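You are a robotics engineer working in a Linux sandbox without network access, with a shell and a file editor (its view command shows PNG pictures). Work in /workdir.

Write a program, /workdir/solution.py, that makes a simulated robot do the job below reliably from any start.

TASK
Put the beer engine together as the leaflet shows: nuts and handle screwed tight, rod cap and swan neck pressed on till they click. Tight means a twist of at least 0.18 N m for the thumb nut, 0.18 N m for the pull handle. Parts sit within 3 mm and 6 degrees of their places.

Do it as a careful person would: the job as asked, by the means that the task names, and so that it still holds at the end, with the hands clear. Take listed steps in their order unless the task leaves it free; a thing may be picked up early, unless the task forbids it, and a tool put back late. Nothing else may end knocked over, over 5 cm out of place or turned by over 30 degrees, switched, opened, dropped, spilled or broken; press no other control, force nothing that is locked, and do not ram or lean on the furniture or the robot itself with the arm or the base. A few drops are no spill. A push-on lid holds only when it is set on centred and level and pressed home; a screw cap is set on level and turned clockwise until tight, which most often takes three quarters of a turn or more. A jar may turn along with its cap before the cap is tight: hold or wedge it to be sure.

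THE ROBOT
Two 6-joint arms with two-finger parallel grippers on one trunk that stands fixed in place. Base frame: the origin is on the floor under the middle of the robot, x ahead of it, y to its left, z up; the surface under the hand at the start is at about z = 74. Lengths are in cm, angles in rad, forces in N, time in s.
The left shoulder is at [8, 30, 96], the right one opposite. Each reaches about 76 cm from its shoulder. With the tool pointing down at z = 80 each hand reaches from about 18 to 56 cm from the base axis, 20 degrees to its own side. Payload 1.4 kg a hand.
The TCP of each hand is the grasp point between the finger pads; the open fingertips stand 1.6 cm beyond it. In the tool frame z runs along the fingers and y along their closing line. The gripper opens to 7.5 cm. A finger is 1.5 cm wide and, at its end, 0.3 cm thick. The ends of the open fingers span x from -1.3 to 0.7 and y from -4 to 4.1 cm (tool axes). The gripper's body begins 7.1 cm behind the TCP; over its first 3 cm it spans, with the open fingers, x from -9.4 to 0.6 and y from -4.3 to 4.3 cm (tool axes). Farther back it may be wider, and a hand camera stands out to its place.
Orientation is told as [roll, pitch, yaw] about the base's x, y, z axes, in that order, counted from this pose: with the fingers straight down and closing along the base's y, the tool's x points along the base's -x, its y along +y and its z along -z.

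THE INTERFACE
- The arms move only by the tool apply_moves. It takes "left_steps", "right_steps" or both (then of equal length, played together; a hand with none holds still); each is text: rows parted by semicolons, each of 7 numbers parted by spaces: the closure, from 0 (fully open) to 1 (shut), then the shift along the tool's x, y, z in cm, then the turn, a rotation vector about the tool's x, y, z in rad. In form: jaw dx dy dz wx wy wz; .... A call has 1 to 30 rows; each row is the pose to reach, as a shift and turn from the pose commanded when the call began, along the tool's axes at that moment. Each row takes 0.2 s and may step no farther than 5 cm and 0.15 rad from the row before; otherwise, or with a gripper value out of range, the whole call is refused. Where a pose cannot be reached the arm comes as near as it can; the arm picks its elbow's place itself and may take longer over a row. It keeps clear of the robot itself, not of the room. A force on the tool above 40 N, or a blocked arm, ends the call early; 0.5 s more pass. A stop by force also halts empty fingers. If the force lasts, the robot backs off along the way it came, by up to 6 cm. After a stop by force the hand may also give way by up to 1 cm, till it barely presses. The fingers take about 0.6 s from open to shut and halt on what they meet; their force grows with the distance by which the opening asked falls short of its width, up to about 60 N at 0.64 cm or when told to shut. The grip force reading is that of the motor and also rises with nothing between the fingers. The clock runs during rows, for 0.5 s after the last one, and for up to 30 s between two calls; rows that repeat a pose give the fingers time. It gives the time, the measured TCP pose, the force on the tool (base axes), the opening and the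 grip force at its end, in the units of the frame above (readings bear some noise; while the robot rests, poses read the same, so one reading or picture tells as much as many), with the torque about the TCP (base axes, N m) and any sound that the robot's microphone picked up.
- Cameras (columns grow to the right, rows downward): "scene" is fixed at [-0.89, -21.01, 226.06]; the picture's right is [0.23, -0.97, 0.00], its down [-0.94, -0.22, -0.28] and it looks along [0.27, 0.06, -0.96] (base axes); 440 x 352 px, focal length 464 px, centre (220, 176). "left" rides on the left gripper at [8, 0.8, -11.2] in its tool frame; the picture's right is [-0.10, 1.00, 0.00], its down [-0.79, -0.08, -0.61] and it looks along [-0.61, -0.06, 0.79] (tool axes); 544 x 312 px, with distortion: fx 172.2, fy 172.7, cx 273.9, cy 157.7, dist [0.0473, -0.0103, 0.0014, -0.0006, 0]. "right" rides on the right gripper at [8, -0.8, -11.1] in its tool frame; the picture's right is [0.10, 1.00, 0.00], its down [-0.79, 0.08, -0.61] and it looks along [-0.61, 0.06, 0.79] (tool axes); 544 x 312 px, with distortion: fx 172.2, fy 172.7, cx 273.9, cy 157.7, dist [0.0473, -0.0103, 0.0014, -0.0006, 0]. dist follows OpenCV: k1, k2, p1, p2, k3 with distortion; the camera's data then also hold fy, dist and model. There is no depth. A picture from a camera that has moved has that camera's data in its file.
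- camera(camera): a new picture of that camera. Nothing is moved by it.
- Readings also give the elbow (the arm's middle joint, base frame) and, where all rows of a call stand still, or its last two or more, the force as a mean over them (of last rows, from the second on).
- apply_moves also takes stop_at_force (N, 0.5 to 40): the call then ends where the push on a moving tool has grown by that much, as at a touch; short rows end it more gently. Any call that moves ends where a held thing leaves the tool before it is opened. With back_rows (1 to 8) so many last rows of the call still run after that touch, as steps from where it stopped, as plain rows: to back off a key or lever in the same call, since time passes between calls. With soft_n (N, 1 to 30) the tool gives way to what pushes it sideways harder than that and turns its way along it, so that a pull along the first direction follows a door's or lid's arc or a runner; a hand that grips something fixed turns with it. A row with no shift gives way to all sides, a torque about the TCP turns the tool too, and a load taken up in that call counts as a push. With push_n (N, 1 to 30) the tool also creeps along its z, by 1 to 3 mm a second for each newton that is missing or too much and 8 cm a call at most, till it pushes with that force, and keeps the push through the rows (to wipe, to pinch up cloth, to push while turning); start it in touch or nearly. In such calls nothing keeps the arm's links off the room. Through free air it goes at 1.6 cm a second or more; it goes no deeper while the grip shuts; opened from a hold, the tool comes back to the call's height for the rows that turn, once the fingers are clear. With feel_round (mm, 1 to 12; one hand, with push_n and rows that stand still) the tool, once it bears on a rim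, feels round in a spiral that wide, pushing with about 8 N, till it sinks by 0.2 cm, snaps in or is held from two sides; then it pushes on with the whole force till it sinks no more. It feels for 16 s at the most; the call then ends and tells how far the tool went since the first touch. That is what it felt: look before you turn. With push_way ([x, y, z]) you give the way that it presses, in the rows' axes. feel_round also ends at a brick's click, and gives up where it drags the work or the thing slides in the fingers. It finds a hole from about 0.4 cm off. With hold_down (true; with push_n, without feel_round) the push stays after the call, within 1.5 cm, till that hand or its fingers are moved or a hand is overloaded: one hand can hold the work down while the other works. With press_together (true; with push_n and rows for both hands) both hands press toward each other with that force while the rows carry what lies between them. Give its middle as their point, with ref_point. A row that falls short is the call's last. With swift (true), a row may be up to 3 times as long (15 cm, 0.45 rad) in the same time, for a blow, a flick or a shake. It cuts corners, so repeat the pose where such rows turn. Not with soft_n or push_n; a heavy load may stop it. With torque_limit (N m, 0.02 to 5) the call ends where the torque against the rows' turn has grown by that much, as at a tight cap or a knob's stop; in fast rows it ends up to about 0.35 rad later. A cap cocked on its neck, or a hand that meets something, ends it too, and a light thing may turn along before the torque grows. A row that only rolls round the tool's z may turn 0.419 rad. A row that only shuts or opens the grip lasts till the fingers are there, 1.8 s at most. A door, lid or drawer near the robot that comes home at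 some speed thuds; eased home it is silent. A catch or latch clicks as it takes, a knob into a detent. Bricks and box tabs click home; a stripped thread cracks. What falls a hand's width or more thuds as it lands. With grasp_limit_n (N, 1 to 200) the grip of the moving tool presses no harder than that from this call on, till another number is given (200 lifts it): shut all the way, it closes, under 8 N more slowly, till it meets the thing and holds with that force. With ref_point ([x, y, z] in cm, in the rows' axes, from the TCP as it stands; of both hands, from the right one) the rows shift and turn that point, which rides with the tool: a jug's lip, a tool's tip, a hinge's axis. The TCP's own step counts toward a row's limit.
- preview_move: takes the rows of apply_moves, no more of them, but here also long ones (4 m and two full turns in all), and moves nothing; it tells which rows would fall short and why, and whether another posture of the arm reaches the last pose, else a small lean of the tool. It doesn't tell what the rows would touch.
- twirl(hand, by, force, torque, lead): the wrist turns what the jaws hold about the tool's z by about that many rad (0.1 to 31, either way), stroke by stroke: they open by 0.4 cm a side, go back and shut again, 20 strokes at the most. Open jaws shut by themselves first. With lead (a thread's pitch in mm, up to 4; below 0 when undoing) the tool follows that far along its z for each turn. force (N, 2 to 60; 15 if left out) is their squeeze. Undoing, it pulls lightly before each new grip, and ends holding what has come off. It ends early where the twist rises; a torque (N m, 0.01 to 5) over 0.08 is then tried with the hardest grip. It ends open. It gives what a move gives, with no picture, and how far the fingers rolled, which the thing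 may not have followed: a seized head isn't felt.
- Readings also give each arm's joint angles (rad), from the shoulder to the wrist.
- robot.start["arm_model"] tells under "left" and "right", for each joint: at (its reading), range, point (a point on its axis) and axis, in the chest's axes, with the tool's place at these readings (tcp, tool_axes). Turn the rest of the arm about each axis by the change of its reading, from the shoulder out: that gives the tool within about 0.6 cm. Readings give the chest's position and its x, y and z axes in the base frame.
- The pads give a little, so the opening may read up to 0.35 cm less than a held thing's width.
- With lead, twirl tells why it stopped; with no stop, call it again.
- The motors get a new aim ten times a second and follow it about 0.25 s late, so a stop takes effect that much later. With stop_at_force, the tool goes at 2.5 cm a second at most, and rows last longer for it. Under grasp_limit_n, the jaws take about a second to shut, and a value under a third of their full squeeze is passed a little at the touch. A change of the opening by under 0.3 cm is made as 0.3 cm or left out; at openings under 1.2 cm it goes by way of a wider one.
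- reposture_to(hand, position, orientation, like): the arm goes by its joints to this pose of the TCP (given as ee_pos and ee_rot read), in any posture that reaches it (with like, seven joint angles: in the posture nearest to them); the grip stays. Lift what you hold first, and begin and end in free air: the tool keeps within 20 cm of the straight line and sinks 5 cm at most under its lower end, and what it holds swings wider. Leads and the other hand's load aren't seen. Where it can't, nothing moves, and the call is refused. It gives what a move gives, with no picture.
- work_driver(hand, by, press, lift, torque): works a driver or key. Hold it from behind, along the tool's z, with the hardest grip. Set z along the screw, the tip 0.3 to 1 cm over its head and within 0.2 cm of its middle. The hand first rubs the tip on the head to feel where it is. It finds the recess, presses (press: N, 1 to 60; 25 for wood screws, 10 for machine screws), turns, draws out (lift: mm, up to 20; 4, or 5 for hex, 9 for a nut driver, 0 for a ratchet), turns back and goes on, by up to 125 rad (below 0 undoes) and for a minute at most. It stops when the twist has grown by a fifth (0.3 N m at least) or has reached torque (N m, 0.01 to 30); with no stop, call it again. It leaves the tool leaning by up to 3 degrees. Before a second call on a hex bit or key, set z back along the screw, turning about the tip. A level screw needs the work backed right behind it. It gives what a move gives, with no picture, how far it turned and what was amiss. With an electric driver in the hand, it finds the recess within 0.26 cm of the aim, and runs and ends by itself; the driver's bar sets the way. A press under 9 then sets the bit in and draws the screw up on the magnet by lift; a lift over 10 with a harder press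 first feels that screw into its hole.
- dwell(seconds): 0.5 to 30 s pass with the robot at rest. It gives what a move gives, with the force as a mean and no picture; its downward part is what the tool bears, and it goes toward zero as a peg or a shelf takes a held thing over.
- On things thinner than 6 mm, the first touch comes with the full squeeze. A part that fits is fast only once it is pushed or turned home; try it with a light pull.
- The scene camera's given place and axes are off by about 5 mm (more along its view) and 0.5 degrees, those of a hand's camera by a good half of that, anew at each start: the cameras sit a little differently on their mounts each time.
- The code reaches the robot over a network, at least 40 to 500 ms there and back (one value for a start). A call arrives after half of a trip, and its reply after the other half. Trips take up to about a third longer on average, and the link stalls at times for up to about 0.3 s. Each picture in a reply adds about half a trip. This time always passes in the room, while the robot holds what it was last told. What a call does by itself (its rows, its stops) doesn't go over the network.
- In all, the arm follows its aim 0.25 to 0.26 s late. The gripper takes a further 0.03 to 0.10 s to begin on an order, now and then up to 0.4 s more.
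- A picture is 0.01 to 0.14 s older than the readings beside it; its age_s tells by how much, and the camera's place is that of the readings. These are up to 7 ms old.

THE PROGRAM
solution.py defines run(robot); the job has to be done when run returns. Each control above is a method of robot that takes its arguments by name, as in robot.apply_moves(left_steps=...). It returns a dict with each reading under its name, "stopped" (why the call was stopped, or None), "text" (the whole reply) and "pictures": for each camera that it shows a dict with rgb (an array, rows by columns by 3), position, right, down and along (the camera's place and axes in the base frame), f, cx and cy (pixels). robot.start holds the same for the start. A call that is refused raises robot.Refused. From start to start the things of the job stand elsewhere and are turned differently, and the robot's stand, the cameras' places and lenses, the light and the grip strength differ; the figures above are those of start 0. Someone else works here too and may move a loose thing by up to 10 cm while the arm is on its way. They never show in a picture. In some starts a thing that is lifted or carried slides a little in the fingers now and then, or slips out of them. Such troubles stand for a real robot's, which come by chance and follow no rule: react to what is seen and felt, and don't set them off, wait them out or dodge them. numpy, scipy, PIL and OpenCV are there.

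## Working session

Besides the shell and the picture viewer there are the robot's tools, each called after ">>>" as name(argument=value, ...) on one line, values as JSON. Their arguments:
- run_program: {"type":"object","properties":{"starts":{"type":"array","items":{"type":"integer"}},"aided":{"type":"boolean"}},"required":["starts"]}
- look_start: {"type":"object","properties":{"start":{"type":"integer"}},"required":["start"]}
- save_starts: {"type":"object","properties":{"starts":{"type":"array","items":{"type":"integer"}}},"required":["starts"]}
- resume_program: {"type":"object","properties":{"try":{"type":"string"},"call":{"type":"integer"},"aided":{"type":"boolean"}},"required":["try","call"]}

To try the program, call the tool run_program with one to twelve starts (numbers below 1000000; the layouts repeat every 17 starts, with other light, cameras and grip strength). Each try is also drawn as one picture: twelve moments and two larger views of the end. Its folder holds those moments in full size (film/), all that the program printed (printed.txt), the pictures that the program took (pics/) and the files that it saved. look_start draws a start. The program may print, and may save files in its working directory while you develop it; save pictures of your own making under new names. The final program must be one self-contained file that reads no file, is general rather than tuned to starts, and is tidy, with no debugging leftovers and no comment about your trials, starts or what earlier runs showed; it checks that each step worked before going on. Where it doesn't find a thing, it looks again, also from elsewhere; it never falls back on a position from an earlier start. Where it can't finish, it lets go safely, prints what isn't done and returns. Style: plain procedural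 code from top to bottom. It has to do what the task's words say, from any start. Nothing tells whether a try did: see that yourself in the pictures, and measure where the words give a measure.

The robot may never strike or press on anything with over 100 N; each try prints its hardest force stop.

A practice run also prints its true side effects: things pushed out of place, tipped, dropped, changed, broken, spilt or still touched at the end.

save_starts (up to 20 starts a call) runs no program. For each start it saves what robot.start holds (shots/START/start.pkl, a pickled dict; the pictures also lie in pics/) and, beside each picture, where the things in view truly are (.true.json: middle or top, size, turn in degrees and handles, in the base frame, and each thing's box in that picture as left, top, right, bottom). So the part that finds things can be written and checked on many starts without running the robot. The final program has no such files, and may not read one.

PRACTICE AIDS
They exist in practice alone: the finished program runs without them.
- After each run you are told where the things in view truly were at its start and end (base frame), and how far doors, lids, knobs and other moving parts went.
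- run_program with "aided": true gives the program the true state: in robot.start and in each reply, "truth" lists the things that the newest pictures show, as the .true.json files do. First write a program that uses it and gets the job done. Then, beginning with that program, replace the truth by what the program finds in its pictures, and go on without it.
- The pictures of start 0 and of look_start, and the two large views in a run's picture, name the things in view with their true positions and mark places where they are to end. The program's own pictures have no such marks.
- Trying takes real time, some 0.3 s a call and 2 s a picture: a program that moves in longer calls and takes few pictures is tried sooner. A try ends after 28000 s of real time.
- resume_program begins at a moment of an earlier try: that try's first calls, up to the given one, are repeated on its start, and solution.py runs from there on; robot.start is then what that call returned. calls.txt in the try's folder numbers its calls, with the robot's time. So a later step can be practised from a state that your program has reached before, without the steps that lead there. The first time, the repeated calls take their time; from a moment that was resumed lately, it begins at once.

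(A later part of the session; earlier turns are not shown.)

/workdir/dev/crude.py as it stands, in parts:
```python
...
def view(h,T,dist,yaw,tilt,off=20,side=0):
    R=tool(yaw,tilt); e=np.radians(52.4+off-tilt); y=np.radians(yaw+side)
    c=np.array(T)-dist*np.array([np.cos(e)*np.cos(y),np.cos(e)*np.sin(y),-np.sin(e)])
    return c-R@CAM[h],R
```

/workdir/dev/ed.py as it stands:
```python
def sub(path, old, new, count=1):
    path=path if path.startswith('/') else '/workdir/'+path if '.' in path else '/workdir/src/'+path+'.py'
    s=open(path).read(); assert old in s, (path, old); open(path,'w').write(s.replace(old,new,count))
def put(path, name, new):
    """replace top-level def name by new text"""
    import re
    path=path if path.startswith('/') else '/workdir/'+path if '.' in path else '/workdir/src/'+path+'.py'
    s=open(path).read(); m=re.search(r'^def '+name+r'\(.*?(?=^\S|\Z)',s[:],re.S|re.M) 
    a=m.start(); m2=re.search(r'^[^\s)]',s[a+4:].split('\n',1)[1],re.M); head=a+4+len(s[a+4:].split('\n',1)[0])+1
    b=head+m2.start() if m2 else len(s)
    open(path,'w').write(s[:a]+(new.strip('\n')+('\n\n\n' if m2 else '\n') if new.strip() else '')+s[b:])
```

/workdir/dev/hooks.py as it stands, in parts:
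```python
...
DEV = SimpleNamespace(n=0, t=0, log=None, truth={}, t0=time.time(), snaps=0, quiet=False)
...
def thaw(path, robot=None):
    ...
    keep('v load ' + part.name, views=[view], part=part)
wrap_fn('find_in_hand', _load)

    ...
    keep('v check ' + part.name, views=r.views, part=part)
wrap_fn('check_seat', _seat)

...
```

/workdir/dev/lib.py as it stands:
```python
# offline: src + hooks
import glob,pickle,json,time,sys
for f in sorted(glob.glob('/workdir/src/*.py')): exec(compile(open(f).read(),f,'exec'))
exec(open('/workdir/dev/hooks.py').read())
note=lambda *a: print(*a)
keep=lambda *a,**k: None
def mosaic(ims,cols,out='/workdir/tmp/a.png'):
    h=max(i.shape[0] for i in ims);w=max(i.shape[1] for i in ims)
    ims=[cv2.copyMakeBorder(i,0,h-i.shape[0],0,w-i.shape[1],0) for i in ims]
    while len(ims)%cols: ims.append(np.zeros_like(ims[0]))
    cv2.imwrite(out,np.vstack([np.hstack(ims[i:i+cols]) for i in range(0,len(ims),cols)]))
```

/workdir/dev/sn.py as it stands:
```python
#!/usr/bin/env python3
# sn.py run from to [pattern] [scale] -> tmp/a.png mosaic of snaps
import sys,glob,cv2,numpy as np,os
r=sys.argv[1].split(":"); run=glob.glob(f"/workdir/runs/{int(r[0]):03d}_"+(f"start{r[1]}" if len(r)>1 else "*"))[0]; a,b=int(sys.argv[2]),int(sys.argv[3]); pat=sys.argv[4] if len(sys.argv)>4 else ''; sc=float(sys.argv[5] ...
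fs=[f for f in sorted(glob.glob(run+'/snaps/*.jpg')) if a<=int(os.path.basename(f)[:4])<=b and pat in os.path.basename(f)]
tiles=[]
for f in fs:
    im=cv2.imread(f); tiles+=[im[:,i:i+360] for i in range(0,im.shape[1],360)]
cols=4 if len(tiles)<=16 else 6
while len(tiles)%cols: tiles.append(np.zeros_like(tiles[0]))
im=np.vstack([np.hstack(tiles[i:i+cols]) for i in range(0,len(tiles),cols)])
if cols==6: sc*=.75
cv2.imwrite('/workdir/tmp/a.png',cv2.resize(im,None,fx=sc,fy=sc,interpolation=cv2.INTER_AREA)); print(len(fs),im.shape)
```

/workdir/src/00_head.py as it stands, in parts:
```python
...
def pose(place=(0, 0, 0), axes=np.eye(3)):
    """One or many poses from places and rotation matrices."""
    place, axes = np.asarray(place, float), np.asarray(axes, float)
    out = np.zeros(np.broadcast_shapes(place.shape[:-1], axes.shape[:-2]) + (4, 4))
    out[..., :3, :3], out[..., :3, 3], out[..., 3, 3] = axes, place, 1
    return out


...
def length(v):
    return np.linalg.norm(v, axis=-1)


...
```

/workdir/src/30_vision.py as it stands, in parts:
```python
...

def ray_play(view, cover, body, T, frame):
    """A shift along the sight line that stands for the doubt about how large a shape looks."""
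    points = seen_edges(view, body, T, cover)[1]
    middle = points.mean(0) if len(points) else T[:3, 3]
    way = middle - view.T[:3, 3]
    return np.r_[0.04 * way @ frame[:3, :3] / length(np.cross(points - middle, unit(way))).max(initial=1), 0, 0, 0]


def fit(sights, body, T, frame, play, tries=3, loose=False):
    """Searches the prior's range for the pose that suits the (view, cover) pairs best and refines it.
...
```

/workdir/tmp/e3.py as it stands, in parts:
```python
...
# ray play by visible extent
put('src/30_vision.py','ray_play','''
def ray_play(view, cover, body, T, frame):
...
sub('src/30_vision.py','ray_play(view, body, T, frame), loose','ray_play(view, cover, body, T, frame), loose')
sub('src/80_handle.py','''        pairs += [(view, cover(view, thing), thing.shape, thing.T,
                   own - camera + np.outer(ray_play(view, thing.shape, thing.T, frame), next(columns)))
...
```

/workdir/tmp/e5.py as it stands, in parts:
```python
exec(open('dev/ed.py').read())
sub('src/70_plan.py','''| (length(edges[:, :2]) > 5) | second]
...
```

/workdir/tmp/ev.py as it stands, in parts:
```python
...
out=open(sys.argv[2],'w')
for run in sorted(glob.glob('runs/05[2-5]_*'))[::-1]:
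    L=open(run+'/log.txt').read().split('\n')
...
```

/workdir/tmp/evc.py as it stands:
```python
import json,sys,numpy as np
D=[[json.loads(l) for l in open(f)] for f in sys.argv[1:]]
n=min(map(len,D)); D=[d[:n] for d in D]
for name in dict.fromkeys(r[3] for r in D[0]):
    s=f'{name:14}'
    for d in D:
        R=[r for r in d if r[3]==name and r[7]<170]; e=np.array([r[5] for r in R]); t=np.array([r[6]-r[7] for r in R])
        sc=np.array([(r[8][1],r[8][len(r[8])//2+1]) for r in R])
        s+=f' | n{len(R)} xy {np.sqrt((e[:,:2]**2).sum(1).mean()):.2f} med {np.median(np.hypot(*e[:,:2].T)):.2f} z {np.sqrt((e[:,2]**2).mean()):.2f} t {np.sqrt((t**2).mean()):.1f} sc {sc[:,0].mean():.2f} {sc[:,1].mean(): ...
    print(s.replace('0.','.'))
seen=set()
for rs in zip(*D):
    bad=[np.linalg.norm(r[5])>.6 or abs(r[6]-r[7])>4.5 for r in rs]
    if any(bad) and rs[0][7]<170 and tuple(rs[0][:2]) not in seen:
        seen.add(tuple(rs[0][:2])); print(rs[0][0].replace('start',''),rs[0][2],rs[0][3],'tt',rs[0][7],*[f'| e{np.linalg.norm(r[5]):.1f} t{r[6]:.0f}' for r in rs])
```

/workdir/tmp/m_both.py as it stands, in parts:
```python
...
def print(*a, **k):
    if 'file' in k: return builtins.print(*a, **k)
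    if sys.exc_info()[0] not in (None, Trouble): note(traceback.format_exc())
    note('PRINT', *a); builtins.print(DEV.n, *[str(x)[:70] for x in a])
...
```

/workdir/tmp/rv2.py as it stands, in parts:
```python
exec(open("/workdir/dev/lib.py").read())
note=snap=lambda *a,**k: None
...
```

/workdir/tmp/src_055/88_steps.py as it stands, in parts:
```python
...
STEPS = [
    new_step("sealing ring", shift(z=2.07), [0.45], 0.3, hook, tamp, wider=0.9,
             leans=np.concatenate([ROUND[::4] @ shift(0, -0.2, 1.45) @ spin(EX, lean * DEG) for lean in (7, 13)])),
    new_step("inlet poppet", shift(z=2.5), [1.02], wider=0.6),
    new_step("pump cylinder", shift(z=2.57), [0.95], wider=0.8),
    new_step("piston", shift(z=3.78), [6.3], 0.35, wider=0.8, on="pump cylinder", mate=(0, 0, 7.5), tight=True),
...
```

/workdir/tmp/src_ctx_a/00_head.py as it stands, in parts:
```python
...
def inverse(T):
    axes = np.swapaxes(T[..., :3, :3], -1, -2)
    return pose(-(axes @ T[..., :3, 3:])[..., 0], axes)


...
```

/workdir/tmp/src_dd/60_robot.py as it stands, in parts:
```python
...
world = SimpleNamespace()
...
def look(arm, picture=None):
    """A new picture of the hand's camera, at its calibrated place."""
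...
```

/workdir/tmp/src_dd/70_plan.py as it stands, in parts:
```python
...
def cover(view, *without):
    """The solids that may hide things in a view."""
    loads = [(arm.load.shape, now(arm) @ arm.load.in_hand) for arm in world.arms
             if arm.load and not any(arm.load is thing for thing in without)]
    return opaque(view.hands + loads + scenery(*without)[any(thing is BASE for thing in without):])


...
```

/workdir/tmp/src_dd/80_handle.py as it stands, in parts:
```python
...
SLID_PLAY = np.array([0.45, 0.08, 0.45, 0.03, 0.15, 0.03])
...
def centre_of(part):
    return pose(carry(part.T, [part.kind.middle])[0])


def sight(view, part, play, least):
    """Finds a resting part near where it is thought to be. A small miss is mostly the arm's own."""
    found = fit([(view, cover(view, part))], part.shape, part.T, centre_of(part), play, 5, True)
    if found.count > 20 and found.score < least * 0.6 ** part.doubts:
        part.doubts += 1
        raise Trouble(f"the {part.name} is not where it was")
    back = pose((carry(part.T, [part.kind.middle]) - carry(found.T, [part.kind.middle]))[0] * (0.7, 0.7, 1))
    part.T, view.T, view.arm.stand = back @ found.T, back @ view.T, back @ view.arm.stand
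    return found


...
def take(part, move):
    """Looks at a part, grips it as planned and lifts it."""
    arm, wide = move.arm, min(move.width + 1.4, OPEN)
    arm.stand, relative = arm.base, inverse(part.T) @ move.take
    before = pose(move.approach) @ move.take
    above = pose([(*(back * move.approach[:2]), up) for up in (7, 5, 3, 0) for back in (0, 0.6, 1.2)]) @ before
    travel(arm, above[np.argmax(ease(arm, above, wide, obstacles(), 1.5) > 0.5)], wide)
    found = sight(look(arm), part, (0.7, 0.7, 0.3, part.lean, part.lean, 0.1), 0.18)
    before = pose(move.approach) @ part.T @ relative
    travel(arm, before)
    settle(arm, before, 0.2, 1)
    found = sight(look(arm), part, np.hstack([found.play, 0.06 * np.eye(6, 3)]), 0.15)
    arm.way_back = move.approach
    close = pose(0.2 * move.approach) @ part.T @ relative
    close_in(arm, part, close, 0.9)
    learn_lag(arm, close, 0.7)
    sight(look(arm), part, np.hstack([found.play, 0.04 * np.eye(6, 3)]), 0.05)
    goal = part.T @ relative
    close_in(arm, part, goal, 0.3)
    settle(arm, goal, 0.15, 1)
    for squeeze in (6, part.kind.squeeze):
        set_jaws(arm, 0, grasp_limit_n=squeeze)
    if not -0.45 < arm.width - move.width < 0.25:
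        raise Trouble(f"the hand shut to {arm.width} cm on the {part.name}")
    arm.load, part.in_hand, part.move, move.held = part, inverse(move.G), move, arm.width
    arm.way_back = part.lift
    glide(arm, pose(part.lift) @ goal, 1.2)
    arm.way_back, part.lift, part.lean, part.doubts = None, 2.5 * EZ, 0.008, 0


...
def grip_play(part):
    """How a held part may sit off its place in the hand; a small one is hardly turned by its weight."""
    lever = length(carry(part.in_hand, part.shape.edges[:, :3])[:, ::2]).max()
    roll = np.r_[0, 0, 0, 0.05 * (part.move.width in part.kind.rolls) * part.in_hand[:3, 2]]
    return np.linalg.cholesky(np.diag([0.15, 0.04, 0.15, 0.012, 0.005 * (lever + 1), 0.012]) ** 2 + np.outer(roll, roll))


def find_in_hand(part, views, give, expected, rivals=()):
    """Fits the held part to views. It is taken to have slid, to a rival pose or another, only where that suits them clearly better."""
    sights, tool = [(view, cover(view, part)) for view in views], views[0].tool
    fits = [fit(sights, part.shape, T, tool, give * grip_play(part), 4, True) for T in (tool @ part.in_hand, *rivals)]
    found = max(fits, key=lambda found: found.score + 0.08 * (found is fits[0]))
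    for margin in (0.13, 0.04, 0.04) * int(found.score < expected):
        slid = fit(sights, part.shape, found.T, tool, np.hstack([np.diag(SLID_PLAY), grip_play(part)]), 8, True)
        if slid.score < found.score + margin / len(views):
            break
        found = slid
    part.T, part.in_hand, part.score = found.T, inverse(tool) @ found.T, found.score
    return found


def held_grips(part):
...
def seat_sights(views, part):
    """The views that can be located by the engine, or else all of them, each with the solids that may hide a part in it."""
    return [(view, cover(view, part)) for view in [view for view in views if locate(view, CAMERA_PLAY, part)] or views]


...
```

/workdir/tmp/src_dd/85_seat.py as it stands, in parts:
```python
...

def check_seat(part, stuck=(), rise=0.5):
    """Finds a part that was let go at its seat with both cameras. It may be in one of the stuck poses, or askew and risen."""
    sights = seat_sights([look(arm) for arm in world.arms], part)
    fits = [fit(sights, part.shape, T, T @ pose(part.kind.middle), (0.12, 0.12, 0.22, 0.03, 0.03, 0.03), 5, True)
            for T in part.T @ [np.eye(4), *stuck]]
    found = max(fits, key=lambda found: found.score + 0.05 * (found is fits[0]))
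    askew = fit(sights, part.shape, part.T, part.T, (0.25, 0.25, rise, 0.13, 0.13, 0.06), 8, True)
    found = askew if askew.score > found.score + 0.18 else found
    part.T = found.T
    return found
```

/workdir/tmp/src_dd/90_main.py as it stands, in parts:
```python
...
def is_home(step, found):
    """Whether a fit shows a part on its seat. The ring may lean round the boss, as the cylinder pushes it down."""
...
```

```bash
cd /workdir && python3 - <<'E'
exec(open('dev/ed.py').read())
sub('30_vision','''def ray_play(''','''def clearly_best(first, others, margin):
    """The first fit, unless another beats it by the margin. Edges that a pose hides count as poorly fitting ones."""
    most = max(found.count for found in (first, *others)) + 8
    return max((first, *others), key=lambda found: (found.score - 0.2) * (found.count + 8) / most + margin * (found is first))


def ray_play(''')
put('80_handle','find_in_hand','''
def find_in_hand(part, views, give, expected, rivals=()):
    """Fits the held part to views. It is taken to have slid, to a rival pose or another, only where that suits them clearly better."""
    sights, tool = [(view, cover(view, part)) for view in views], views[0].tool
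    fits = [fit(sights, part.shape, T, tool, give * grip_play(part), 4, True) for T in (tool @ part.in_hand, *rivals)]
    found = clearly_best(fits[0], fits[1:], 0.08 if len(views) == 1 else 0)
    for margin in (0.13, 0.04, 0.04) * int(found.score < expected):
        slid = fit(sights, part.shape, found.T, tool, np.hstack([np.diag(SLID_PLAY), grip_play(part)]), 8, True)
        found = clearly_best(found, [slid], margin / len(views))
        if found is not slid:
            break
    part.T, part.in_hand, part.score = found.T, inverse(tool) @ found.T, found.score
    return found
''')
put('85_seat','check_seat','''
def check_seat(part, stuck=(), rise=0.5):
    """Finds a part that was let go at its seat with both cameras. It may be in one of the stuck poses, or askew and risen."""
    sights = seat_sights([look(arm) for arm in world.arms], part)
    fits = [fit(sights, part.shape, T, T @ pose(part.kind.middle), (0.12, 0.12, 0.22, 0.03, 0.03, 0.03), 5, True)
            for T in part.T @ [np.eye(4), *stuck]]
    askew = fit(sights, part.shape, part.T, part.T, (0.25, 0.25, rise, 0.13, 0.13, 0.06), 8, True)
    found = clearly_best(clearly_best(fits[0], fits[1:], 0.05), [askew], 0.18)
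    part.T = found.T
    return found
''')
E
cat > tmp/evk.py <<'E'
# evk.py srcdir out : replays the last check of every step
import glob,pickle,json,time,sys
for f in sorted(glob.glob(sys.argv[1]+'/*.py')): exec(compile(open(f).read(),f,'exec'))
exec(open('/workdir/dev/hooks.py').read())
note=snap=keep=lambda *a,**k: None
out=open(sys.argv[2],'w')
for run in sorted(glob.glob('runs/'+(sys.argv[3] if len(sys.argv)>3 else '05[2-9]_*')))[::-1]:
    L=open(run+'/log.txt').read().split('\n'); k=0
    for l,nx in zip(L,L[1:]):
        m=re.search(r'STEP (\d+)',l)
        if m: k=int(m[1])
        m=re.match(r'\[(\d+) .*CHECK (.*?) \[',l)
        if not m or not ('STEP' in nx or 'not on its seat' in nx or 'together' in nx or 'DONE' in nx): continue
        step=STEPS[k]
        if step.name!=m[2]: continue
        d=thaw(glob.glob(f'{run}/ck/{int(m[1]):04d}_v_check*')[0]); part,views=d['part'],d['views']
        pics={v.arm.side:v.picture for v in views}
        call=lambda n,camera: {'pictures':pics}
        part.T=world.engine@step.seat
        f=check_seat(part,step.stuck,.5 if step.stuck else .2); off=inverse(world.engine@step.seat)@f.T
        t=[t for t in DEV.last if t['name']==part.name]
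        if not t: continue
        t=min(t,key=lambda t: length(t['centre']-centre_of(part)[:3,3]))
        print(json.dumps([run[5:],DEV.n,k,part.name,bool(is_home(step,f)),'not on' in nx,off[:3,3].round(2).tolist(),np.degrees(off[2,:2]).round(1).tolist(),round(f.score,2),t['tilt'],t['centre']]),file=out,flush=True)
E
rm -r tmp/src_dd; cp -r src tmp/src_dd; export OMP_NUM_THREADS=1; (python3 tmp/evk.py tmp/src_dd tmp/evk.txt > tmp/evk.log 2>&1 &) ; timeout 575 python3 tmp/ev.py tmp/src_dd tmp/ev_cb.txt 2>&1 | tail -5; python3 tmp/evc.py tmp/ev_dd.txt tmp/ev_cb.txt | grep -v handle; cat tmp/evk.log; wc -l tmp/evk.txt
```

```text
sealing ring   | n36 xy .16 med .10 z .13 t .8 sc .49 .40 | n36 xy .16 med .10 z .13 t .8 sc .49 .40
inlet poppet   | n36 xy .08 med .07 z .06 t 1.2 sc .36 .35 | n36 xy .08 med .07 z .06 t 1.2 sc .36 .35
pump cylinder  | n39 xy .23 med .13 z .50 t 1.4 sc .33 .41 | n39 xy .20 med .12 z .13 t 1.1 sc .32 .42
piston         | n40 xy .12 med .10 z .10 t .7 sc .59 .55 | n40 xy .12 med .10 z .10 t .7 sc .59 .55
cylinder head  | n42 xy .12 med .08 z .20 t .9 sc .57 .45 | n42 xy .12 med .08 z .20 t .8 sc .57 .45
thumb nut      | n81 xy .16 med .11 z .05 t 1.2 sc .41 .22 | n81 xy .16 med .11 z .05 t 1.2 sc .41 .22
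gland bush     | n39 xy .14 med .12 z .06 t .6 sc .48 .22 | n39 xy .14 med .12 z .06 t .6 sc .48 .22
rocker arm     | n39 xy .10 med .08 z .07 t 1.5 sc .51 .42 | n39 xy .10 med .08 z .07 t 1.5 sc .51 .42
rod cap        | n33 xy .13 med .10 z .07 t .7 sc .35 .35 | n33 xy .14 med .10 z .07 t 1.1 sc .34 .34
pivot pin      | n36 xy .23 med .13 z .06 t 1.4 sc .29 .38 | n36 xy .23 med .13 z .06 t 1.4 sc .29 .38
drip catcher   | n73 xy .35 med .13 z .26 t 1.3 sc .47 .38 | n73 xy .38 med .12 z .26 t 1.3 sc .47 .38
swan neck      | n51 xy .24 med .23 z .13 t 2.2 sc .46 .29 | n51 xy .24 med .23 z .13 t 2.2 sc .46 .29
pump clip      | n41 xy .14 med .12 z .05 t .8 sc .44 .42 | n41 xy .14 med .12 z .05 t .8 sc .44 .42
055_82 148 pump cylinder tt 1 | e2.1 t6 | e0.1 t1
055_82 187 pump cylinder tt 1 | e2.2 t4 | e0.1 t1
055_78 172 pump cylinder tt 1 | e0.6 t4 | e0.6 t4
055_76 491 thumb nut tt 0 | e0.1 t7 | e0.1 t7
055_69 126 inlet poppet tt 0 | e0.1 t7 | e0.1 t7
054_57 871 drip catcher tt 4 | e0.6 t7 | e0.6 t7
054_57 909 drip catcher tt 2 | e1.8 t6 | e1.8 t6
053_49 890 pivot pin tt 89 | e0.7 t90 | e0.7 t90
053_40 856 drip catcher tt 2 | e0.8 t3 | e0.8 t3
052_48 1095 swan neck tt 10 | e0.2 t5 | e0.2 t5
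503 tmp/evk.txt
```

```bash
cd /workdir && for r in 052_start23 052_start37 052_start48 053_start40 054_start54 054_start57 055_start76 055_start71; do echo -n "$r: "; grep -h "sight drip\|load drip" runs/$r/log.txt | head -5 | sed -E 's/.*(sight|load) drip catcher score ([0-9.]+).*est-true (\[[^]]*\]).*/\2\3/' | tr -s ' ' | tr '\n' ' '; echo; done; n=$(grep -h "sight drip" runs/055_start76/log.txt | head -1 | sed -E 's/\[([0-9]+) .*/\1/'); python3 dev/sn.py 55:76 $n $((n+16))
```

```text
052_start23: 0.69[-0.13 -0.05 -0.07] 0.20[-0.13 -0.04 -0.07] 0.12[-0.13 -0.04 -0.07] 0.32[-0.12 0.07 0.11] 0.26[-0.05 1.5 0.07] 
052_start37: 0.66[-0.1 -0.54 -0.16] 0.25[-0.11 -0.53 -0.16] 0.16[-0.14 -0.53 -0.16] 0.53[ 0.87 -0.8 -0.11] 0.54[-0.3 -1.08 -0.03] 
052_start48: 0.58[-0.6 -0.52 -0.06] 0.16[-0.6 -0.52 -0.06] 0.61[-0.82 -0.36 -0.09] 0.19[-0.82 -0.35 -0.09] 0.29[-0.81 -0.34 -0.09] 
053_start40: 0.68[-0.15 0.11 -0.08] 0.23[-0.17 0.13 -0.08] 0.14[-0.17 0.13 -0.08] 0.57[0.86 0.63 0.11] 0.53[ 0.03 0.32 -0.04] 
054_start54: 0.68[0.11 1.35 0. ] 0.24[0.1 1.35 0. ] 0.12[0.1 1.35 0. ] 0.54[ 1.42 1.12 -0.07] 0.49[ 0.29 0.14 -0.12] 
054_start57: 0.72[-0.16 -0.01 -0.04] 0.30[-0.17 0. -0.04] 0.10[-0.17 0. -0.04] 0.55[0.71 0.47 0.19] 0.40[-0. 0.31 0.04] 
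055_start76: 0.58[ 0.15 -0.14 0.02] 0.17[ 0.17 -0.14 0.02] 0.13[ 0.18 -0.14 0.02] 0.47[ 0.91 -1.24 0.27] 0.43[ 0.36 -0.37 -0.01] 
055_start71: 0.63[ 0.29 0.58 -0.09] 0.26[ 0.32 0.56 -0.09] 0.23[ 0.35 0.54 -0.09] 0.48[0.85 0.32 0.15] 0.52[ 0.15 0.38 -0.22] 
6 (720, 1440, 3)
```

View /workdir/tmp/a.png

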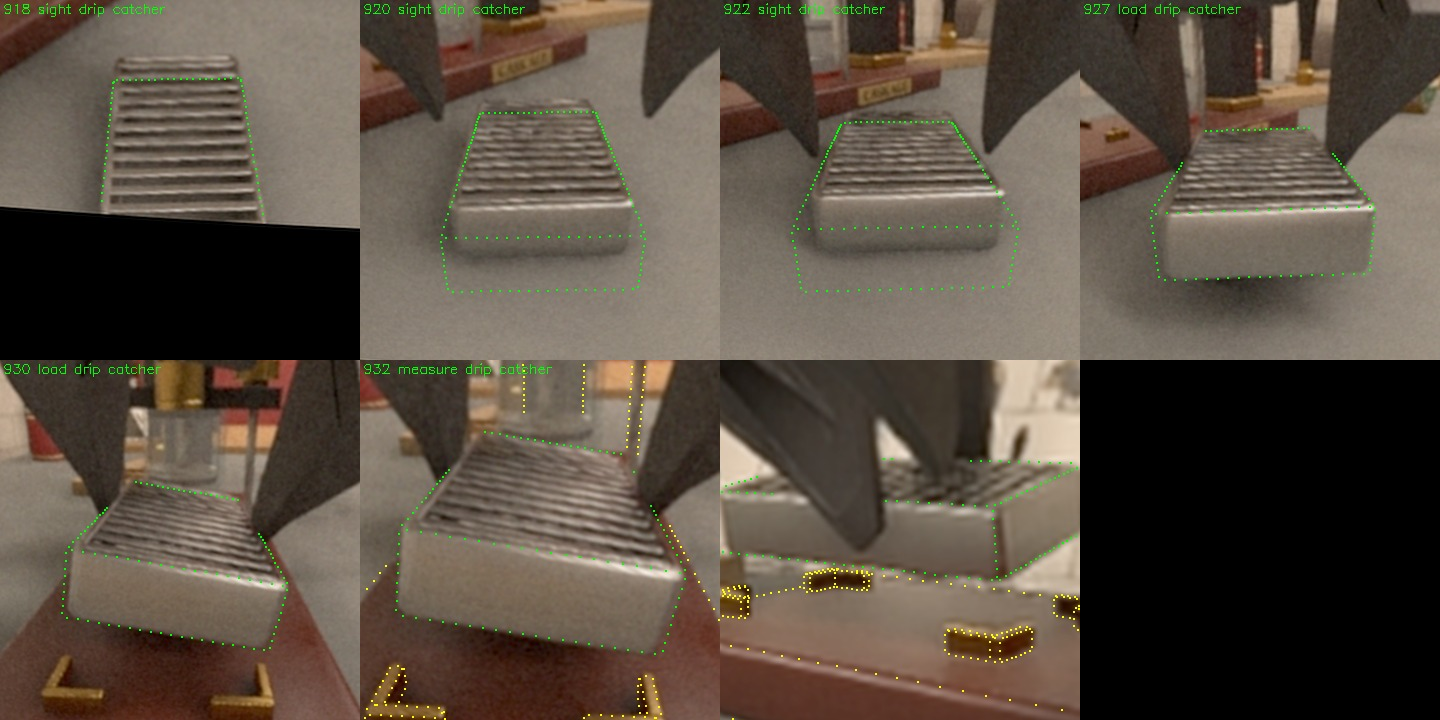

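```bash
cd /workdir && cat > tmp/evs.py <<'E'
exec(open("/workdir/dev/lib.py").read())
note=snap=lambda *a,**k: None
n=0
for run in sorted(glob.glob('runs/05[2-5]_*'))[::-1]:
    L=[l for l in open(run+'/log.txt').read().split('\n') if ' sight ' in l or 'PLAN' in l or 'INHAND' in l]
    for i,l in enumerate(L):
        if 'PLAN' in l and i+2<len(L) and ' sight ' in L[i+1] and ' sight ' in L[i+2]:
            k=int(re.match(r'\[(\d+)',L[i+2])[1]); d=thaw(glob.glob(f'{run}/ck/{k:04d}_v_sight*')[0]); part,view=d['part'],d['views'][0]
            if '053' in run and 'neck' in part.name: continue
            s=[(view,cover(view,part))]; n+=1
            near,far=(fit(s,part.shape,part.T,centre_of(part),p,5,True) for p in ((.08,.08,.08,0,0,.01),(0.7, 0.7, 0.08, 0, 0, 0.03)))
            lead=((far.score-.2)*(far.count+8)-(near.score-.2)*(near.count+8))/(max(far.count,near.count)+8)
            if lead>.07: print(run[6:].replace('start',''),k,part.name,f'{near.score:.2f} {lead:+.2f}',(inverse(view.tool)@np.r_[(far.T-near.T)[:3,3],0])[:3].round(1),re.sub(r'.*INHAND[^\[]*(\[.*?\]).*',r'\1',L[i+4]) if i+4<len(L) and 'INHAND' in L[i+4] else '',flush=True)
print(n)
E
OMP_NUM_THREADS=1 timeout 570 python3 tmp/evs.py | tr -s ' ' | paste - -; python3 - <<'E'
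import json
R=[json.loads(l) for l in open('/workdir/tmp/evk.txt')]
print(len(R))
for r in R:
    if not r[4] or r[5]: print(*r)
E
```

```text
55_84 974 swan neck 0.35 +0.07 [ 0.2 0.1 -0.6] [ 0.03 -0.07 -0.47]	55_78 159 pump cylinder 0.25 +0.07 [ 0.2 0.1 -0.3] [-0. 0.01 0.38]
55_78 835 drip catcher 0.29 +0.18 [-0.4 -0.1 1. ] [ 0.16 -0.03 1.74]	55_77 770 rod cap 0.25 +0.28 [ 0. 0.1 -0. ] [ 0.12 -0.01 -0.07]
55_77 847 drip catcher 0.40 +0.11 [-0.3 -0. 0.4] [-0.17 0.05 0.02]	55_77 894 swan neck 0.40 +0.09 [ 0.2 -0. -0.3] [-0.07 0.02 -0.31]
55_76 101 sealing ring 0.46 +0.09 [-0.1 0.1 0.1] [0.01 0.01 0.1 ]	55_76 920 drip catcher 0.21 +0.20 [-1.2 0. 0.9] [-1.24 -0.01 0.75]
55_74 562 gland bush 0.41 +0.15 [-0. 0.1 0.1] [-0.29 0.01 -0.14]	55_74 731 pivot pin 0.25 +0.07 [ 0.1 -0.1 -0.1] [-0.09 0.03 0.05]
55_73 294 thumb nut 0.34 +0.08 [ 0. 0.2 -0. ] [-0.07 0. -0.1 ]	55_73 845 drip catcher 0.29 +0.12 [-0.3 -0. 0.3] [-0.49 -0.04 0.55]
55_71 138 inlet poppet 0.22 +0.15 [-0.1 0.2 0.1] [-0.04 -0.01 -0.16]	55_71 321 thumb nut 0.38 +0.12 [ 0. -0.2 -0. ] [-0.09 0.01 -0.05]
55_71 909 drip catcher 0.26 +0.22 [-0.6 -0.3 0.5] [-0.41 -0.03 0.1 ]	54_67 117 inlet poppet 0.21 +0.14 [ 0.1 0.2 -0.1] [-0.04 -0.01 -0.06]
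54_67 741 rod cap 0.29 +0.31 [ 0. 0.1 -0. ] [ 0.18 0. -0.24]	54_67 872 drip catcher 0.39 +0.09 [-0.2 -0.1 0.3] [-0.03 -0. -0.09]
54_67 912 swan neck 0.23 +0.22 [ 0.2 0.1 -0.3] [-0.25 0.07 -0.39]	54_65 813 drip catcher 0.34 +0.09 [-0.2 -0. 0.3] [-0.38 0.03 0.6 ]
54_59 77 sealing ring 0.37 +0.15 [-0. -0.2 -0. ] 	54_59 834 drip catcher 0.31 +0.18 [-0.7 0. 0.6] [-0.69 -0.02 0.55]
54_57 859 drip catcher 0.30 +0.20 [-1.2 -0. 1.1] [-0.98 0.01 0.63]	54_54 850 drip catcher 0.24 +0.22 [-0.9 -0. 0.7] [-0.95 0.05 0.76]
54_43 76 sealing ring 0.41 +0.11 [-0. 0.2 0. ] [ 0.04 -0. -0.04]	54_43 486 thumb nut 0.38 +0.10 [ 0. -0.1 -0. ] [-0.04 0. 0.01]
54_43 873 rod cap 0.46 +0.13 [0. 0.1 0. ] [-0.03 -0.02 -0.2 ]	54_43 909 pivot pin 0.36 +0.07 [ 0. 0.1 -0. ] [-0.29 -0. 0.39]
53_51 755 drip catcher 0.38 +0.09 [-0.3 -0.1 0.3] [ 0.32 -0.02 -0.72]	53_43 123 inlet poppet 0.20 +0.19 [ 0.2 0.2 -0.2] [-0.16 0. -0.14]
53_43 161 pump cylinder 0.19 +0.11 [-0.3 0.1 0.4] [ 0.61 -0.04 0.18]	53_43 407 thumb nut 0.24 +0.34 [ 0. -0.2 -0.1] 
53_42 69 sealing ring 0.33 +0.19 [-0.1 -0.3 0. ] 	53_42 120 inlet poppet 0.28 +0.08 [ 0.2 0.1 -0.2] [-0.05 -0.04 0.1 ]
53_42 857 drip catcher 0.48 +0.09 [-0.2 0. 0.2] [-0.15 0. 0.4 ]	53_40 71 sealing ring 0.44 +0.10 [-0. -0.2 0. ] [-0.04 -0.01 -0.18]
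53_40 845 drip catcher 0.26 +0.20 [-0.9 0. 0.9] [-0.84 0.03 0.66]	52_48 990 drip catcher 0.16 +0.23 [-0.9 -0. 0.9] 
52_48 1036 drip catcher 0.25 +0.10 [-0.3 -0. 0.4] [-0.69 0.01 1.06]	52_45 115 inlet poppet 0.26 +0.10 [ 0.2 -0. -0.2] 
52_45 950 pump clip 0.19 +0.08 [-0.1 0.2 0.1] 	52_44 863 drip catcher 0.43 +0.10 [-0.3 0. 0.3] [-0.22 0.02 0.17]
52_44 903 swan neck 0.42 +0.08 [ 0.2 0. -0.3] [0.2 0.05 0.05]	52_41 315 thumb nut 0.29 +0.22 [ 0. 0.2 -0.1] [ 0.02 0.01 -0.02]
52_41 785 drip catcher 0.39 +0.10 [-0.2 0. 0.2] [-0.2 -0. 0.21]	52_37 383 thumb nut 0.29 +0.25 [ 0. -0.2 -0. ] [-0.05 -0. -0.06]
52_37 663 rocker arm 0.25 +0.15 [0. 0.2 0. ] 	52_37 824 drip catcher 0.25 +0.21 [-0.9 -0. 0.7] [-0.99 -0.04 0.72]
52_37 864 swan neck 0.45 +0.10 [ 0.3 0. -0.5] [-0.03 0.06 -0.12]	52_36 1318 swan neck 0.36 +0.09 [ 0.3 0. -0.3] [-0.03 0.05 -0.19]
52_30 660 rocker arm 0.39 +0.07 [ 0.1 -0. -0.1] [-0.01 0.03 0.12]	52_25 122 inlet poppet 0.18 +0.12 [-0.1 0.2 0.1] [ 0.05 -0.03 0.03]
52_25 975 drip catcher 0.28 +0.15 [-0.7 0. 0.5] 	52_23 777 drip catcher 0.20 +0.21 [-1.2 0. 1.1] [-0.86 0.04 0.74]
795	
639
055_start83 646 7 gland bush False True [-0.07, 0.06, 0.54] [0.2, -0.4] 0.35 2 [61.9, -12.5, 86.1]
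055_start82 965 11 drip catcher False True [0.01, 0.07, 0.39] [3.7, -0.4] 0.51 4 [62.0, 18.5, 77.6]
055_start82 977 11 drip catcher False False [0.09, 0.05, 0.27] [3.7, 1.4] 0.41 4 [62.0, 18.5, 77.6]
055_start72 768 6 thumb nut False True [-0.01, -0.04, -0.4] [0.1, 0.5] 0.28 180 [52.7, 2.5, 86.2]
055_start72 822 6 thumb nut False True [-0.01, -0.04, -0.39] [0.2, 0.3] 0.29 180 [52.7, 2.5, 86.2]
055_start72 876 6 thumb nut False True [-0.02, -0.04, -0.41] [0.1, 0.5] 0.31 180 [52.7, 2.5, 86.2]
055_start72 930 6 thumb nut False True [-0.01, -0.03, -0.41] [0.0, 0.3] 0.32 180 [52.7, 2.5, 86.2]
055_start72 1042 6 thumb nut False True [-0.0, -0.02, -0.42] [-0.0, 0.5] 0.36 180 [52.7, 2.5, 86.2]
055_start72 1097 6 thumb nut False True [0.01, -0.02, -0.42] [0.1, 0.5] 0.36 180 [52.7, 2.5, 86.2]
055_start71 106 0 sealing ring True True [0.01, 0.01, 0.04] [0.1, -0.1] 0.21 18 [62.1, 7.6, 77.3]
055_start71 954 11 drip catcher False False [-0.06, 0.11, 0.19] [-1.2, 6.8] 0.49 8 [62.2, 18.8, 77.5]
054_start55 1710 12 swan neck False False [-0.0, 0.0, 0.0] [0.0, 0.0] 0.0 0 [57.0, 10.2, 93.0]
054_start43 950 10 pivot pin False False [0.03, -0.06, 1.04] [-0.6, 1.2] 0.34 92 [60.3, -11.1, 88.8]
052_start48 1355 14 pull handle True True [0.06, 0.01, 0.1] [0.2, 0.2] 0.4 0 [62.0, -1.1, 100.7]
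052_start48 1380 14 pull handle True True [0.05, -0.01, 0.19] [0.1, 0.2] 0.29 0 [62.0, -1.1, 100.7]
```

```bash
cd /workdir && python3 - <<'E'
exec(open('dev/ed.py').read())
sub('80_handle','''def sight(view, part, play, least):
    """Finds a resting part near where it is thought to be. A small miss is mostly the arm's own."""
    found = fit([(view, cover(view, part))], part.shape, part.T, centre_of(part), play, 5, True)
''','''def sight(view, part, least, *plays):
    """Finds a resting part within the first play, or clearly better within another. A small miss is mostly the arm's own."""
    fits = [fit([(view, cover(view, part))], part.shape, part.T, centre_of(part), play, 5, True) for play in plays]
    found = clearly_best(fits[0], fits[1:], 0.14)
''')
sub('80_handle','sight(look(arm), part, (0.7, 0.7, 0.3, part.lean, part.lean, 0.1), 0.18)','sight(look(arm), part, 0.18, (0.7, 0.7, 0.3, part.lean, part.lean, 0.1))')
sub('80_handle','sight(look(arm), part, np.hstack([found.play, 0.06 * np.eye(6, 3)]), 0.15)','sight(look(arm), part, 0.15, np.hstack([found.play, 0.06 * np.eye(6, 3)]), (0.7, 0.7, 0.08, 0, 0, 0.03))')
sub('80_handle','sight(look(arm), part, np.hstack([found.play, 0.04 * np.eye(6, 3)]), 0.05)','sight(look(arm), part, 0.05, np.hstack([found.play, 0.04 * np.eye(6, 3)]))')
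# one list is enough
put('30_vision','clearly_best','''
def clearly_best(fits, margin):
    """The first fit, unless another beats it by the margin. Edges that a pose hides count as poorly fitting ones."""
    most = max(found.count for found in fits) + 8
    return max(fits, key=lambda found: (found.score - 0.2) * (found.count + 8) / most + margin * (found is fits[0]))
''')
sub('80_handle','clearly_best(fits[0], fits[1:], 0.14)','clearly_best(fits, 0.14)')
sub('80_handle','clearly_best(fits[0], fits[1:], 0.08','clearly_best(fits, 0.08')
sub('80_handle','clearly_best(found, [slid],','clearly_best([found, slid],')
sub('85_seat','clearly_best(clearly_best(fits[0], fits[1:], 0.05), [askew], 0.18)','clearly_best([clearly_best(fits, 0.05), askew], 0.18)')
E
cat > tmp/evr.py <<'E'
exec(open("/workdir/dev/lib.py").read())
note=snap=lambda *a,**k: None
out={0:[],1:[]}
for fn in sorted(glob.glob('runs/05[2-5]_*/ck/*v_check_sealing*')):
    d=thaw(fn); part,views=d['part'],d['views']; seat=part.T=world.engine@STEPS[0].seat
    t=[t for t in DEV.last if t['name']==part.name]
    if not t: continue
    s=[(v,cover(v,part)) for v in views]
    a=fit(s,part.shape,seat,seat@pose(part.kind.middle),(0.12, 0.12, 0.22, 0.03, 0.03, 0.03),5,True)
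    b=fit(s,part.shape,seat,seat,(0.25, 0.25, .5, 0.13, 0.13, 0.06),8,True)
    lead=((b.score-.2)*(b.count+8)-(a.score-.2)*(a.count+8))/(max(b.count,a.count)+8); off=inverse(seat)@b.T
    out[t[0]['tilt']>5].append(f"{a.score:.2f}{lead:+.2f}"+(f"(tt{t[0]['tilt']} t{np.degrees(np.arccos(off[2,2])):.0f} r{length(off[:2,3]):.2f})" if t[0]['tilt']>5 else ''))
for k in out: print(' '.join(out[k]).replace('0.','.'))
E
OMP_NUM_THREADS=1 python3 tmp/evr.py; python3 dev/lg.py 55:71 95 135 | cut -c1-140
```

```text
.55+.02 .53+.05 .54+.05 .54+.03 .47+.00 .48-.01 .65+.01 .63+.02 .58+.02 .58+.02 .71-.00 .70-.00 .47-.03 .48-.00 .49+.00 .49-.00 .58-.01 .56+.01 .51+.04 .52+.03 .53+.01 .53+.00 .53+.01 .51+.10 .56+.00 .55-.00 .46+.01 .46+.01 .46+.12 .48+.06 .61+.04 .61+.04 .43+.03 .43+.01 .68-.00 .66+.03 .63-.00 .62+.00 .39+.02 .51-.03 .51-.01 .60-.01 .60-.02 .47+.01 .47+.02 .60+.02 .62+.03 .47+.05 .46+.05 .48+.01 .50-.00 .55-.00 .55+.02 .60+.04 .58+.03 .44+.02 .41-.12 .57+.01 .56+.01 .54+.02 .55+.02 .52+.00 .53-.00 .62+.04 .62+.04 .54+.02 .53-.01 .58-.01 .56+.01 .56+.01 .55+.02 .43+.04 .43+.01 .57-.01 .56+.00 .57+.00 .54+.03 .41+.02 .41+.01 .58-.00 .59+.01 .51+.02 .50+.00 .56+.00 .57+.02 .47+.10 .46+.10 .50+.01 .49+.02
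.18+.14(tt17 t15 r.06) .17+.29(tt17 t16 r.06) .15+.44(tt15 t15 r.04) .13+.27(tt13 t13 r.09) .16+.27(tt15 t14 r.07) .17+.19(tt15 t14 r.05) .24+.10(tt15 t14 r.14) .25+.17(tt15 t15 r.02) .23+.25(tt18 t18 r.01) .21+.02(tt18 t4 r.05) .21+.01(tt18 t4 r.05) .23+.25(tt18 t16 r.10) .21+.24(tt18 t16 r.06) .24+.04(tt15 t3 r.03) .26+.03(tt15 t2 r.08)
== 055_start71
95 CHECK sealing ring [-.01 . 2.95] z[-12.7 12.6] yaw1.5 sc [.45 .43] e-t [.33 .14 -.12] tt 18 z [76.0, 78.6]
104 CHECK sealing ring [.01 . 2.04] z[. .] yaw0.0 sc [.07 .3] e-t [.28 .07 -1.01] tt 18 z [76.0, 78.6]
106 CHECK sealing ring [-. .01 3.57] z[-.7 .2] yaw0.0 sc [.34 .13] e-t [.28 .08 .52] tt 18 z [76.0, 78.6]
106 PRINT sealing ring: the sealing ring is not on its seat
113 ATSEAT sealing ring [-.04 .03 2.98] z[-13.2 12.6] yaw1.1 score .56 merit .61 e-t [.27 .08 -.98] tt 18 z [76.0, 78.6]
113 AGAIN sealing ring [62.5 7.8 77.2] tilt 19 yaw -89 merit .00 sure True err [.4 .2 -.1] tt 18 yaw -58.0 placed True
115 CHECK sealing ring [-.05 .06 2.98] z[-12.2 12.7] yaw1.4 sc [.59 .38] e-t [.39 .18 -.08] tt 18 z [76.0, 78.6]
123 CHECK sealing ring [-.02 .05 3.05] z[-11.1 11.8] yaw1.2 sc [.53 .34] e-t [.37 .15 -.01] tt 18 z [76.0, 78.6]
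131 CHECK sealing ring [-.01 -.02 1.86] z[.3 -.5] yaw0.0 sc [.15 .28] e-t [.34 .29 -1.19] tt 15 z [76.1, 78.4]
133 CHECK sealing ring [-.02 -.03 1.82] z[.2 -.9] yaw0.0 sc [.18 .28] e-t [.34 .3 -1.23] tt 15 z [76.1, 78.4]
133 STEP 1 inlet poppet (309, 117)
133 PLAN inlet poppet left score .67 final True width 1.28 tilt 55 az -70 G [-1. . 3.13]
```

```bash
cd /workdir && python3 dev/lg.py 55:76 1135 1300 | cut -c1-150 | sed 's/the torque grew.*//' | head -22; python3 dev/lg.py 55:76 1137 1142 all | cut -c1-120; python3 dev/lg.py 55:82 1300 1305 all | cut -c1-120; python3 dev/lg.py 55:82 1305 1500 | cut -c1-120 | tail -4; grep -h "force" runs/055_start74/log.txt | cut -c1-200
```

```text
== 055_start76
1139 CHECK pull handle [8.52 .01 17.36] z[-. -.3] yaw150.0 sc [.28] e-t [.41 -.39 .08] tt 0 z [91.2, 110.2]
1141  . r 24 {'grasp_limit_n': 200} at [8.68 -1.25 31.11] F [0 0 0] w 3.41  the held thing left the tool  the held thing left the tool
1141 PRINT pull handle: the right arm  the held thing left the tool
1151 ATSEAT pull handle [8.67 .02 17.34] z[.1 .5] yaw-.0 score .66 merit .50 e-t [.46 -.52 -.16] tt 0 z [91.2, 110.2]
1151 AGAIN pull handle [62.5 -1.7 100.8] tilt 0 yaw -90 merit .00 sure True err [.5 -.7 .1] tt 0 yaw -52.0 placed True
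1154 engine seen right None
1159 CHECK pull handle [8.65 .11 17.33] z[.6 -.9] yaw-.0 sc [.44] e-t [.43 -.72 .05] tt 0 z [91.2, 110.2]
1167 CHECK pull handle [8.47 .07 17.3] z[.5 -1.2] yaw150.0 sc [.47] e-t [.33 -.53 .02] tt 0 z [91.2, 110.2]
1172 CHECK pull handle [8.46 .09 17.3] z[.6 -1.2] yaw150.0 sc [.47] e-t [.35 -.52 .03] tt 0 z [91.2, 110.2]
1177 CHECK pull handle [8.47 .08 17.31] z[.5 -1.2] yaw150.0 sc [.46] e-t [.33 -.53 .03] tt 0 z [91.2, 110.2]
1182 CHECK pull handle [8.48 .06 17.3] z[.5 -1.1] yaw150.0 sc [.47] e-t [.34 -.52 .02] tt 0 z [91.2, 110.2]
1186  . r 5 {'torque_limit': .3} at [9.49 -.46 30.95] F [-6 -2 -5] w 3.61  
1191 CHECK pull handle [8.48 .09 17.31] z[.4 -1.1] yaw150.0 sc [.44] e-t [.37 -.51 .03] tt 0 z [91.2, 110.2]
1191 PRINT done
== 055_start76
1137  . r 24 {'grasp_limit_n': 200} at [8.39 -1.13 31.] F [-4 -3 -1] w 4.27 
1139 CHECK pull handle [8.52 .01 17.36] z[-. -.3] yaw150.0 sc [.28] e-t [.41 -.39 .08] tt 0 z [91.2, 110.2]
1140  . r 1 at [8.37 -1.15 30.73] F [0 0 -1] w 4.27 
1141  . r 24 {'grasp_limit_n': 200} at [8.68 -1.25 31.11] F [0 0 0] w 3.41 stopped in row 21 (right hand): the held thin
1141 PRINT pull handle: the right arm stopped in row 21 (right hand): the held thing left the tool; the commanded pose i
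1142  . r 1 at [8.7 -1.26 31.04] F [1 1 1] w 4.21 
== 055_start82
1300  . r 24 {'grasp_limit_n': 200} at [8.36 -1.01 30.92] F [-2 -3 -3] w 4.24 
1302 CHECK pull handle [8.66 -.18 17.38] z[-.2 .7] yaw145.0 sc [.32] e-t [.42 .3 .11] tt 1 z [91.2, 110.3]
1303  . r 1 at [8.38 -.88 30.98] F [5 6 2] w 4.24 
1304  . r 24 {'grasp_limit_n': 200} at [9.13 -.97 31.14] F [0 -1 -1] w 3.4 stopped in row 18 (right hand): the held thin
1304 PRINT pull handle: the right arm stopped in row 18 (right hand): the held thing left the tool; the commanded pose i
1305  . r 1 at [9.11 -.99 31.14] F [0 0 0] w 4.2 
1322 CHECK pull handle [8.74 .01 17.26] z[.3 .] yaw0.1 sc [.33] e-t [.29 .13 -.02] tt 0 z [91.2, 110.2]
1325  . r 5 {'torque_limit': .3} at [9.46 -.48 31.04] F [-4 -1 -3] w 3.62  the torque grew by the amount asked  the torq
1330 CHECK pull handle [8.68 -.09 17.32] z[-.3 .4] yaw145.0 sc [.31] e-t [.25 .3 .04] tt 0 z [91.2, 110.2]
1330 PRINT done
[628 1305s 2163r]   . l 2  at [ 0.02  0.04 14.3 ] F [-8  3 15] w 2.28 stopped in row 2 (left hand): the force on the tool passed its limit at 42 N (the readings are from after the stop); the commanded
[638 1317s 2209r]   . l 1  at [-0.15 -0.37 13.52] F [-9  4 18] w 2.28 stopped in row 1 (left hand): the force on the tool passed its limit at 44 N (the readings are from after the stop); the commanded
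```

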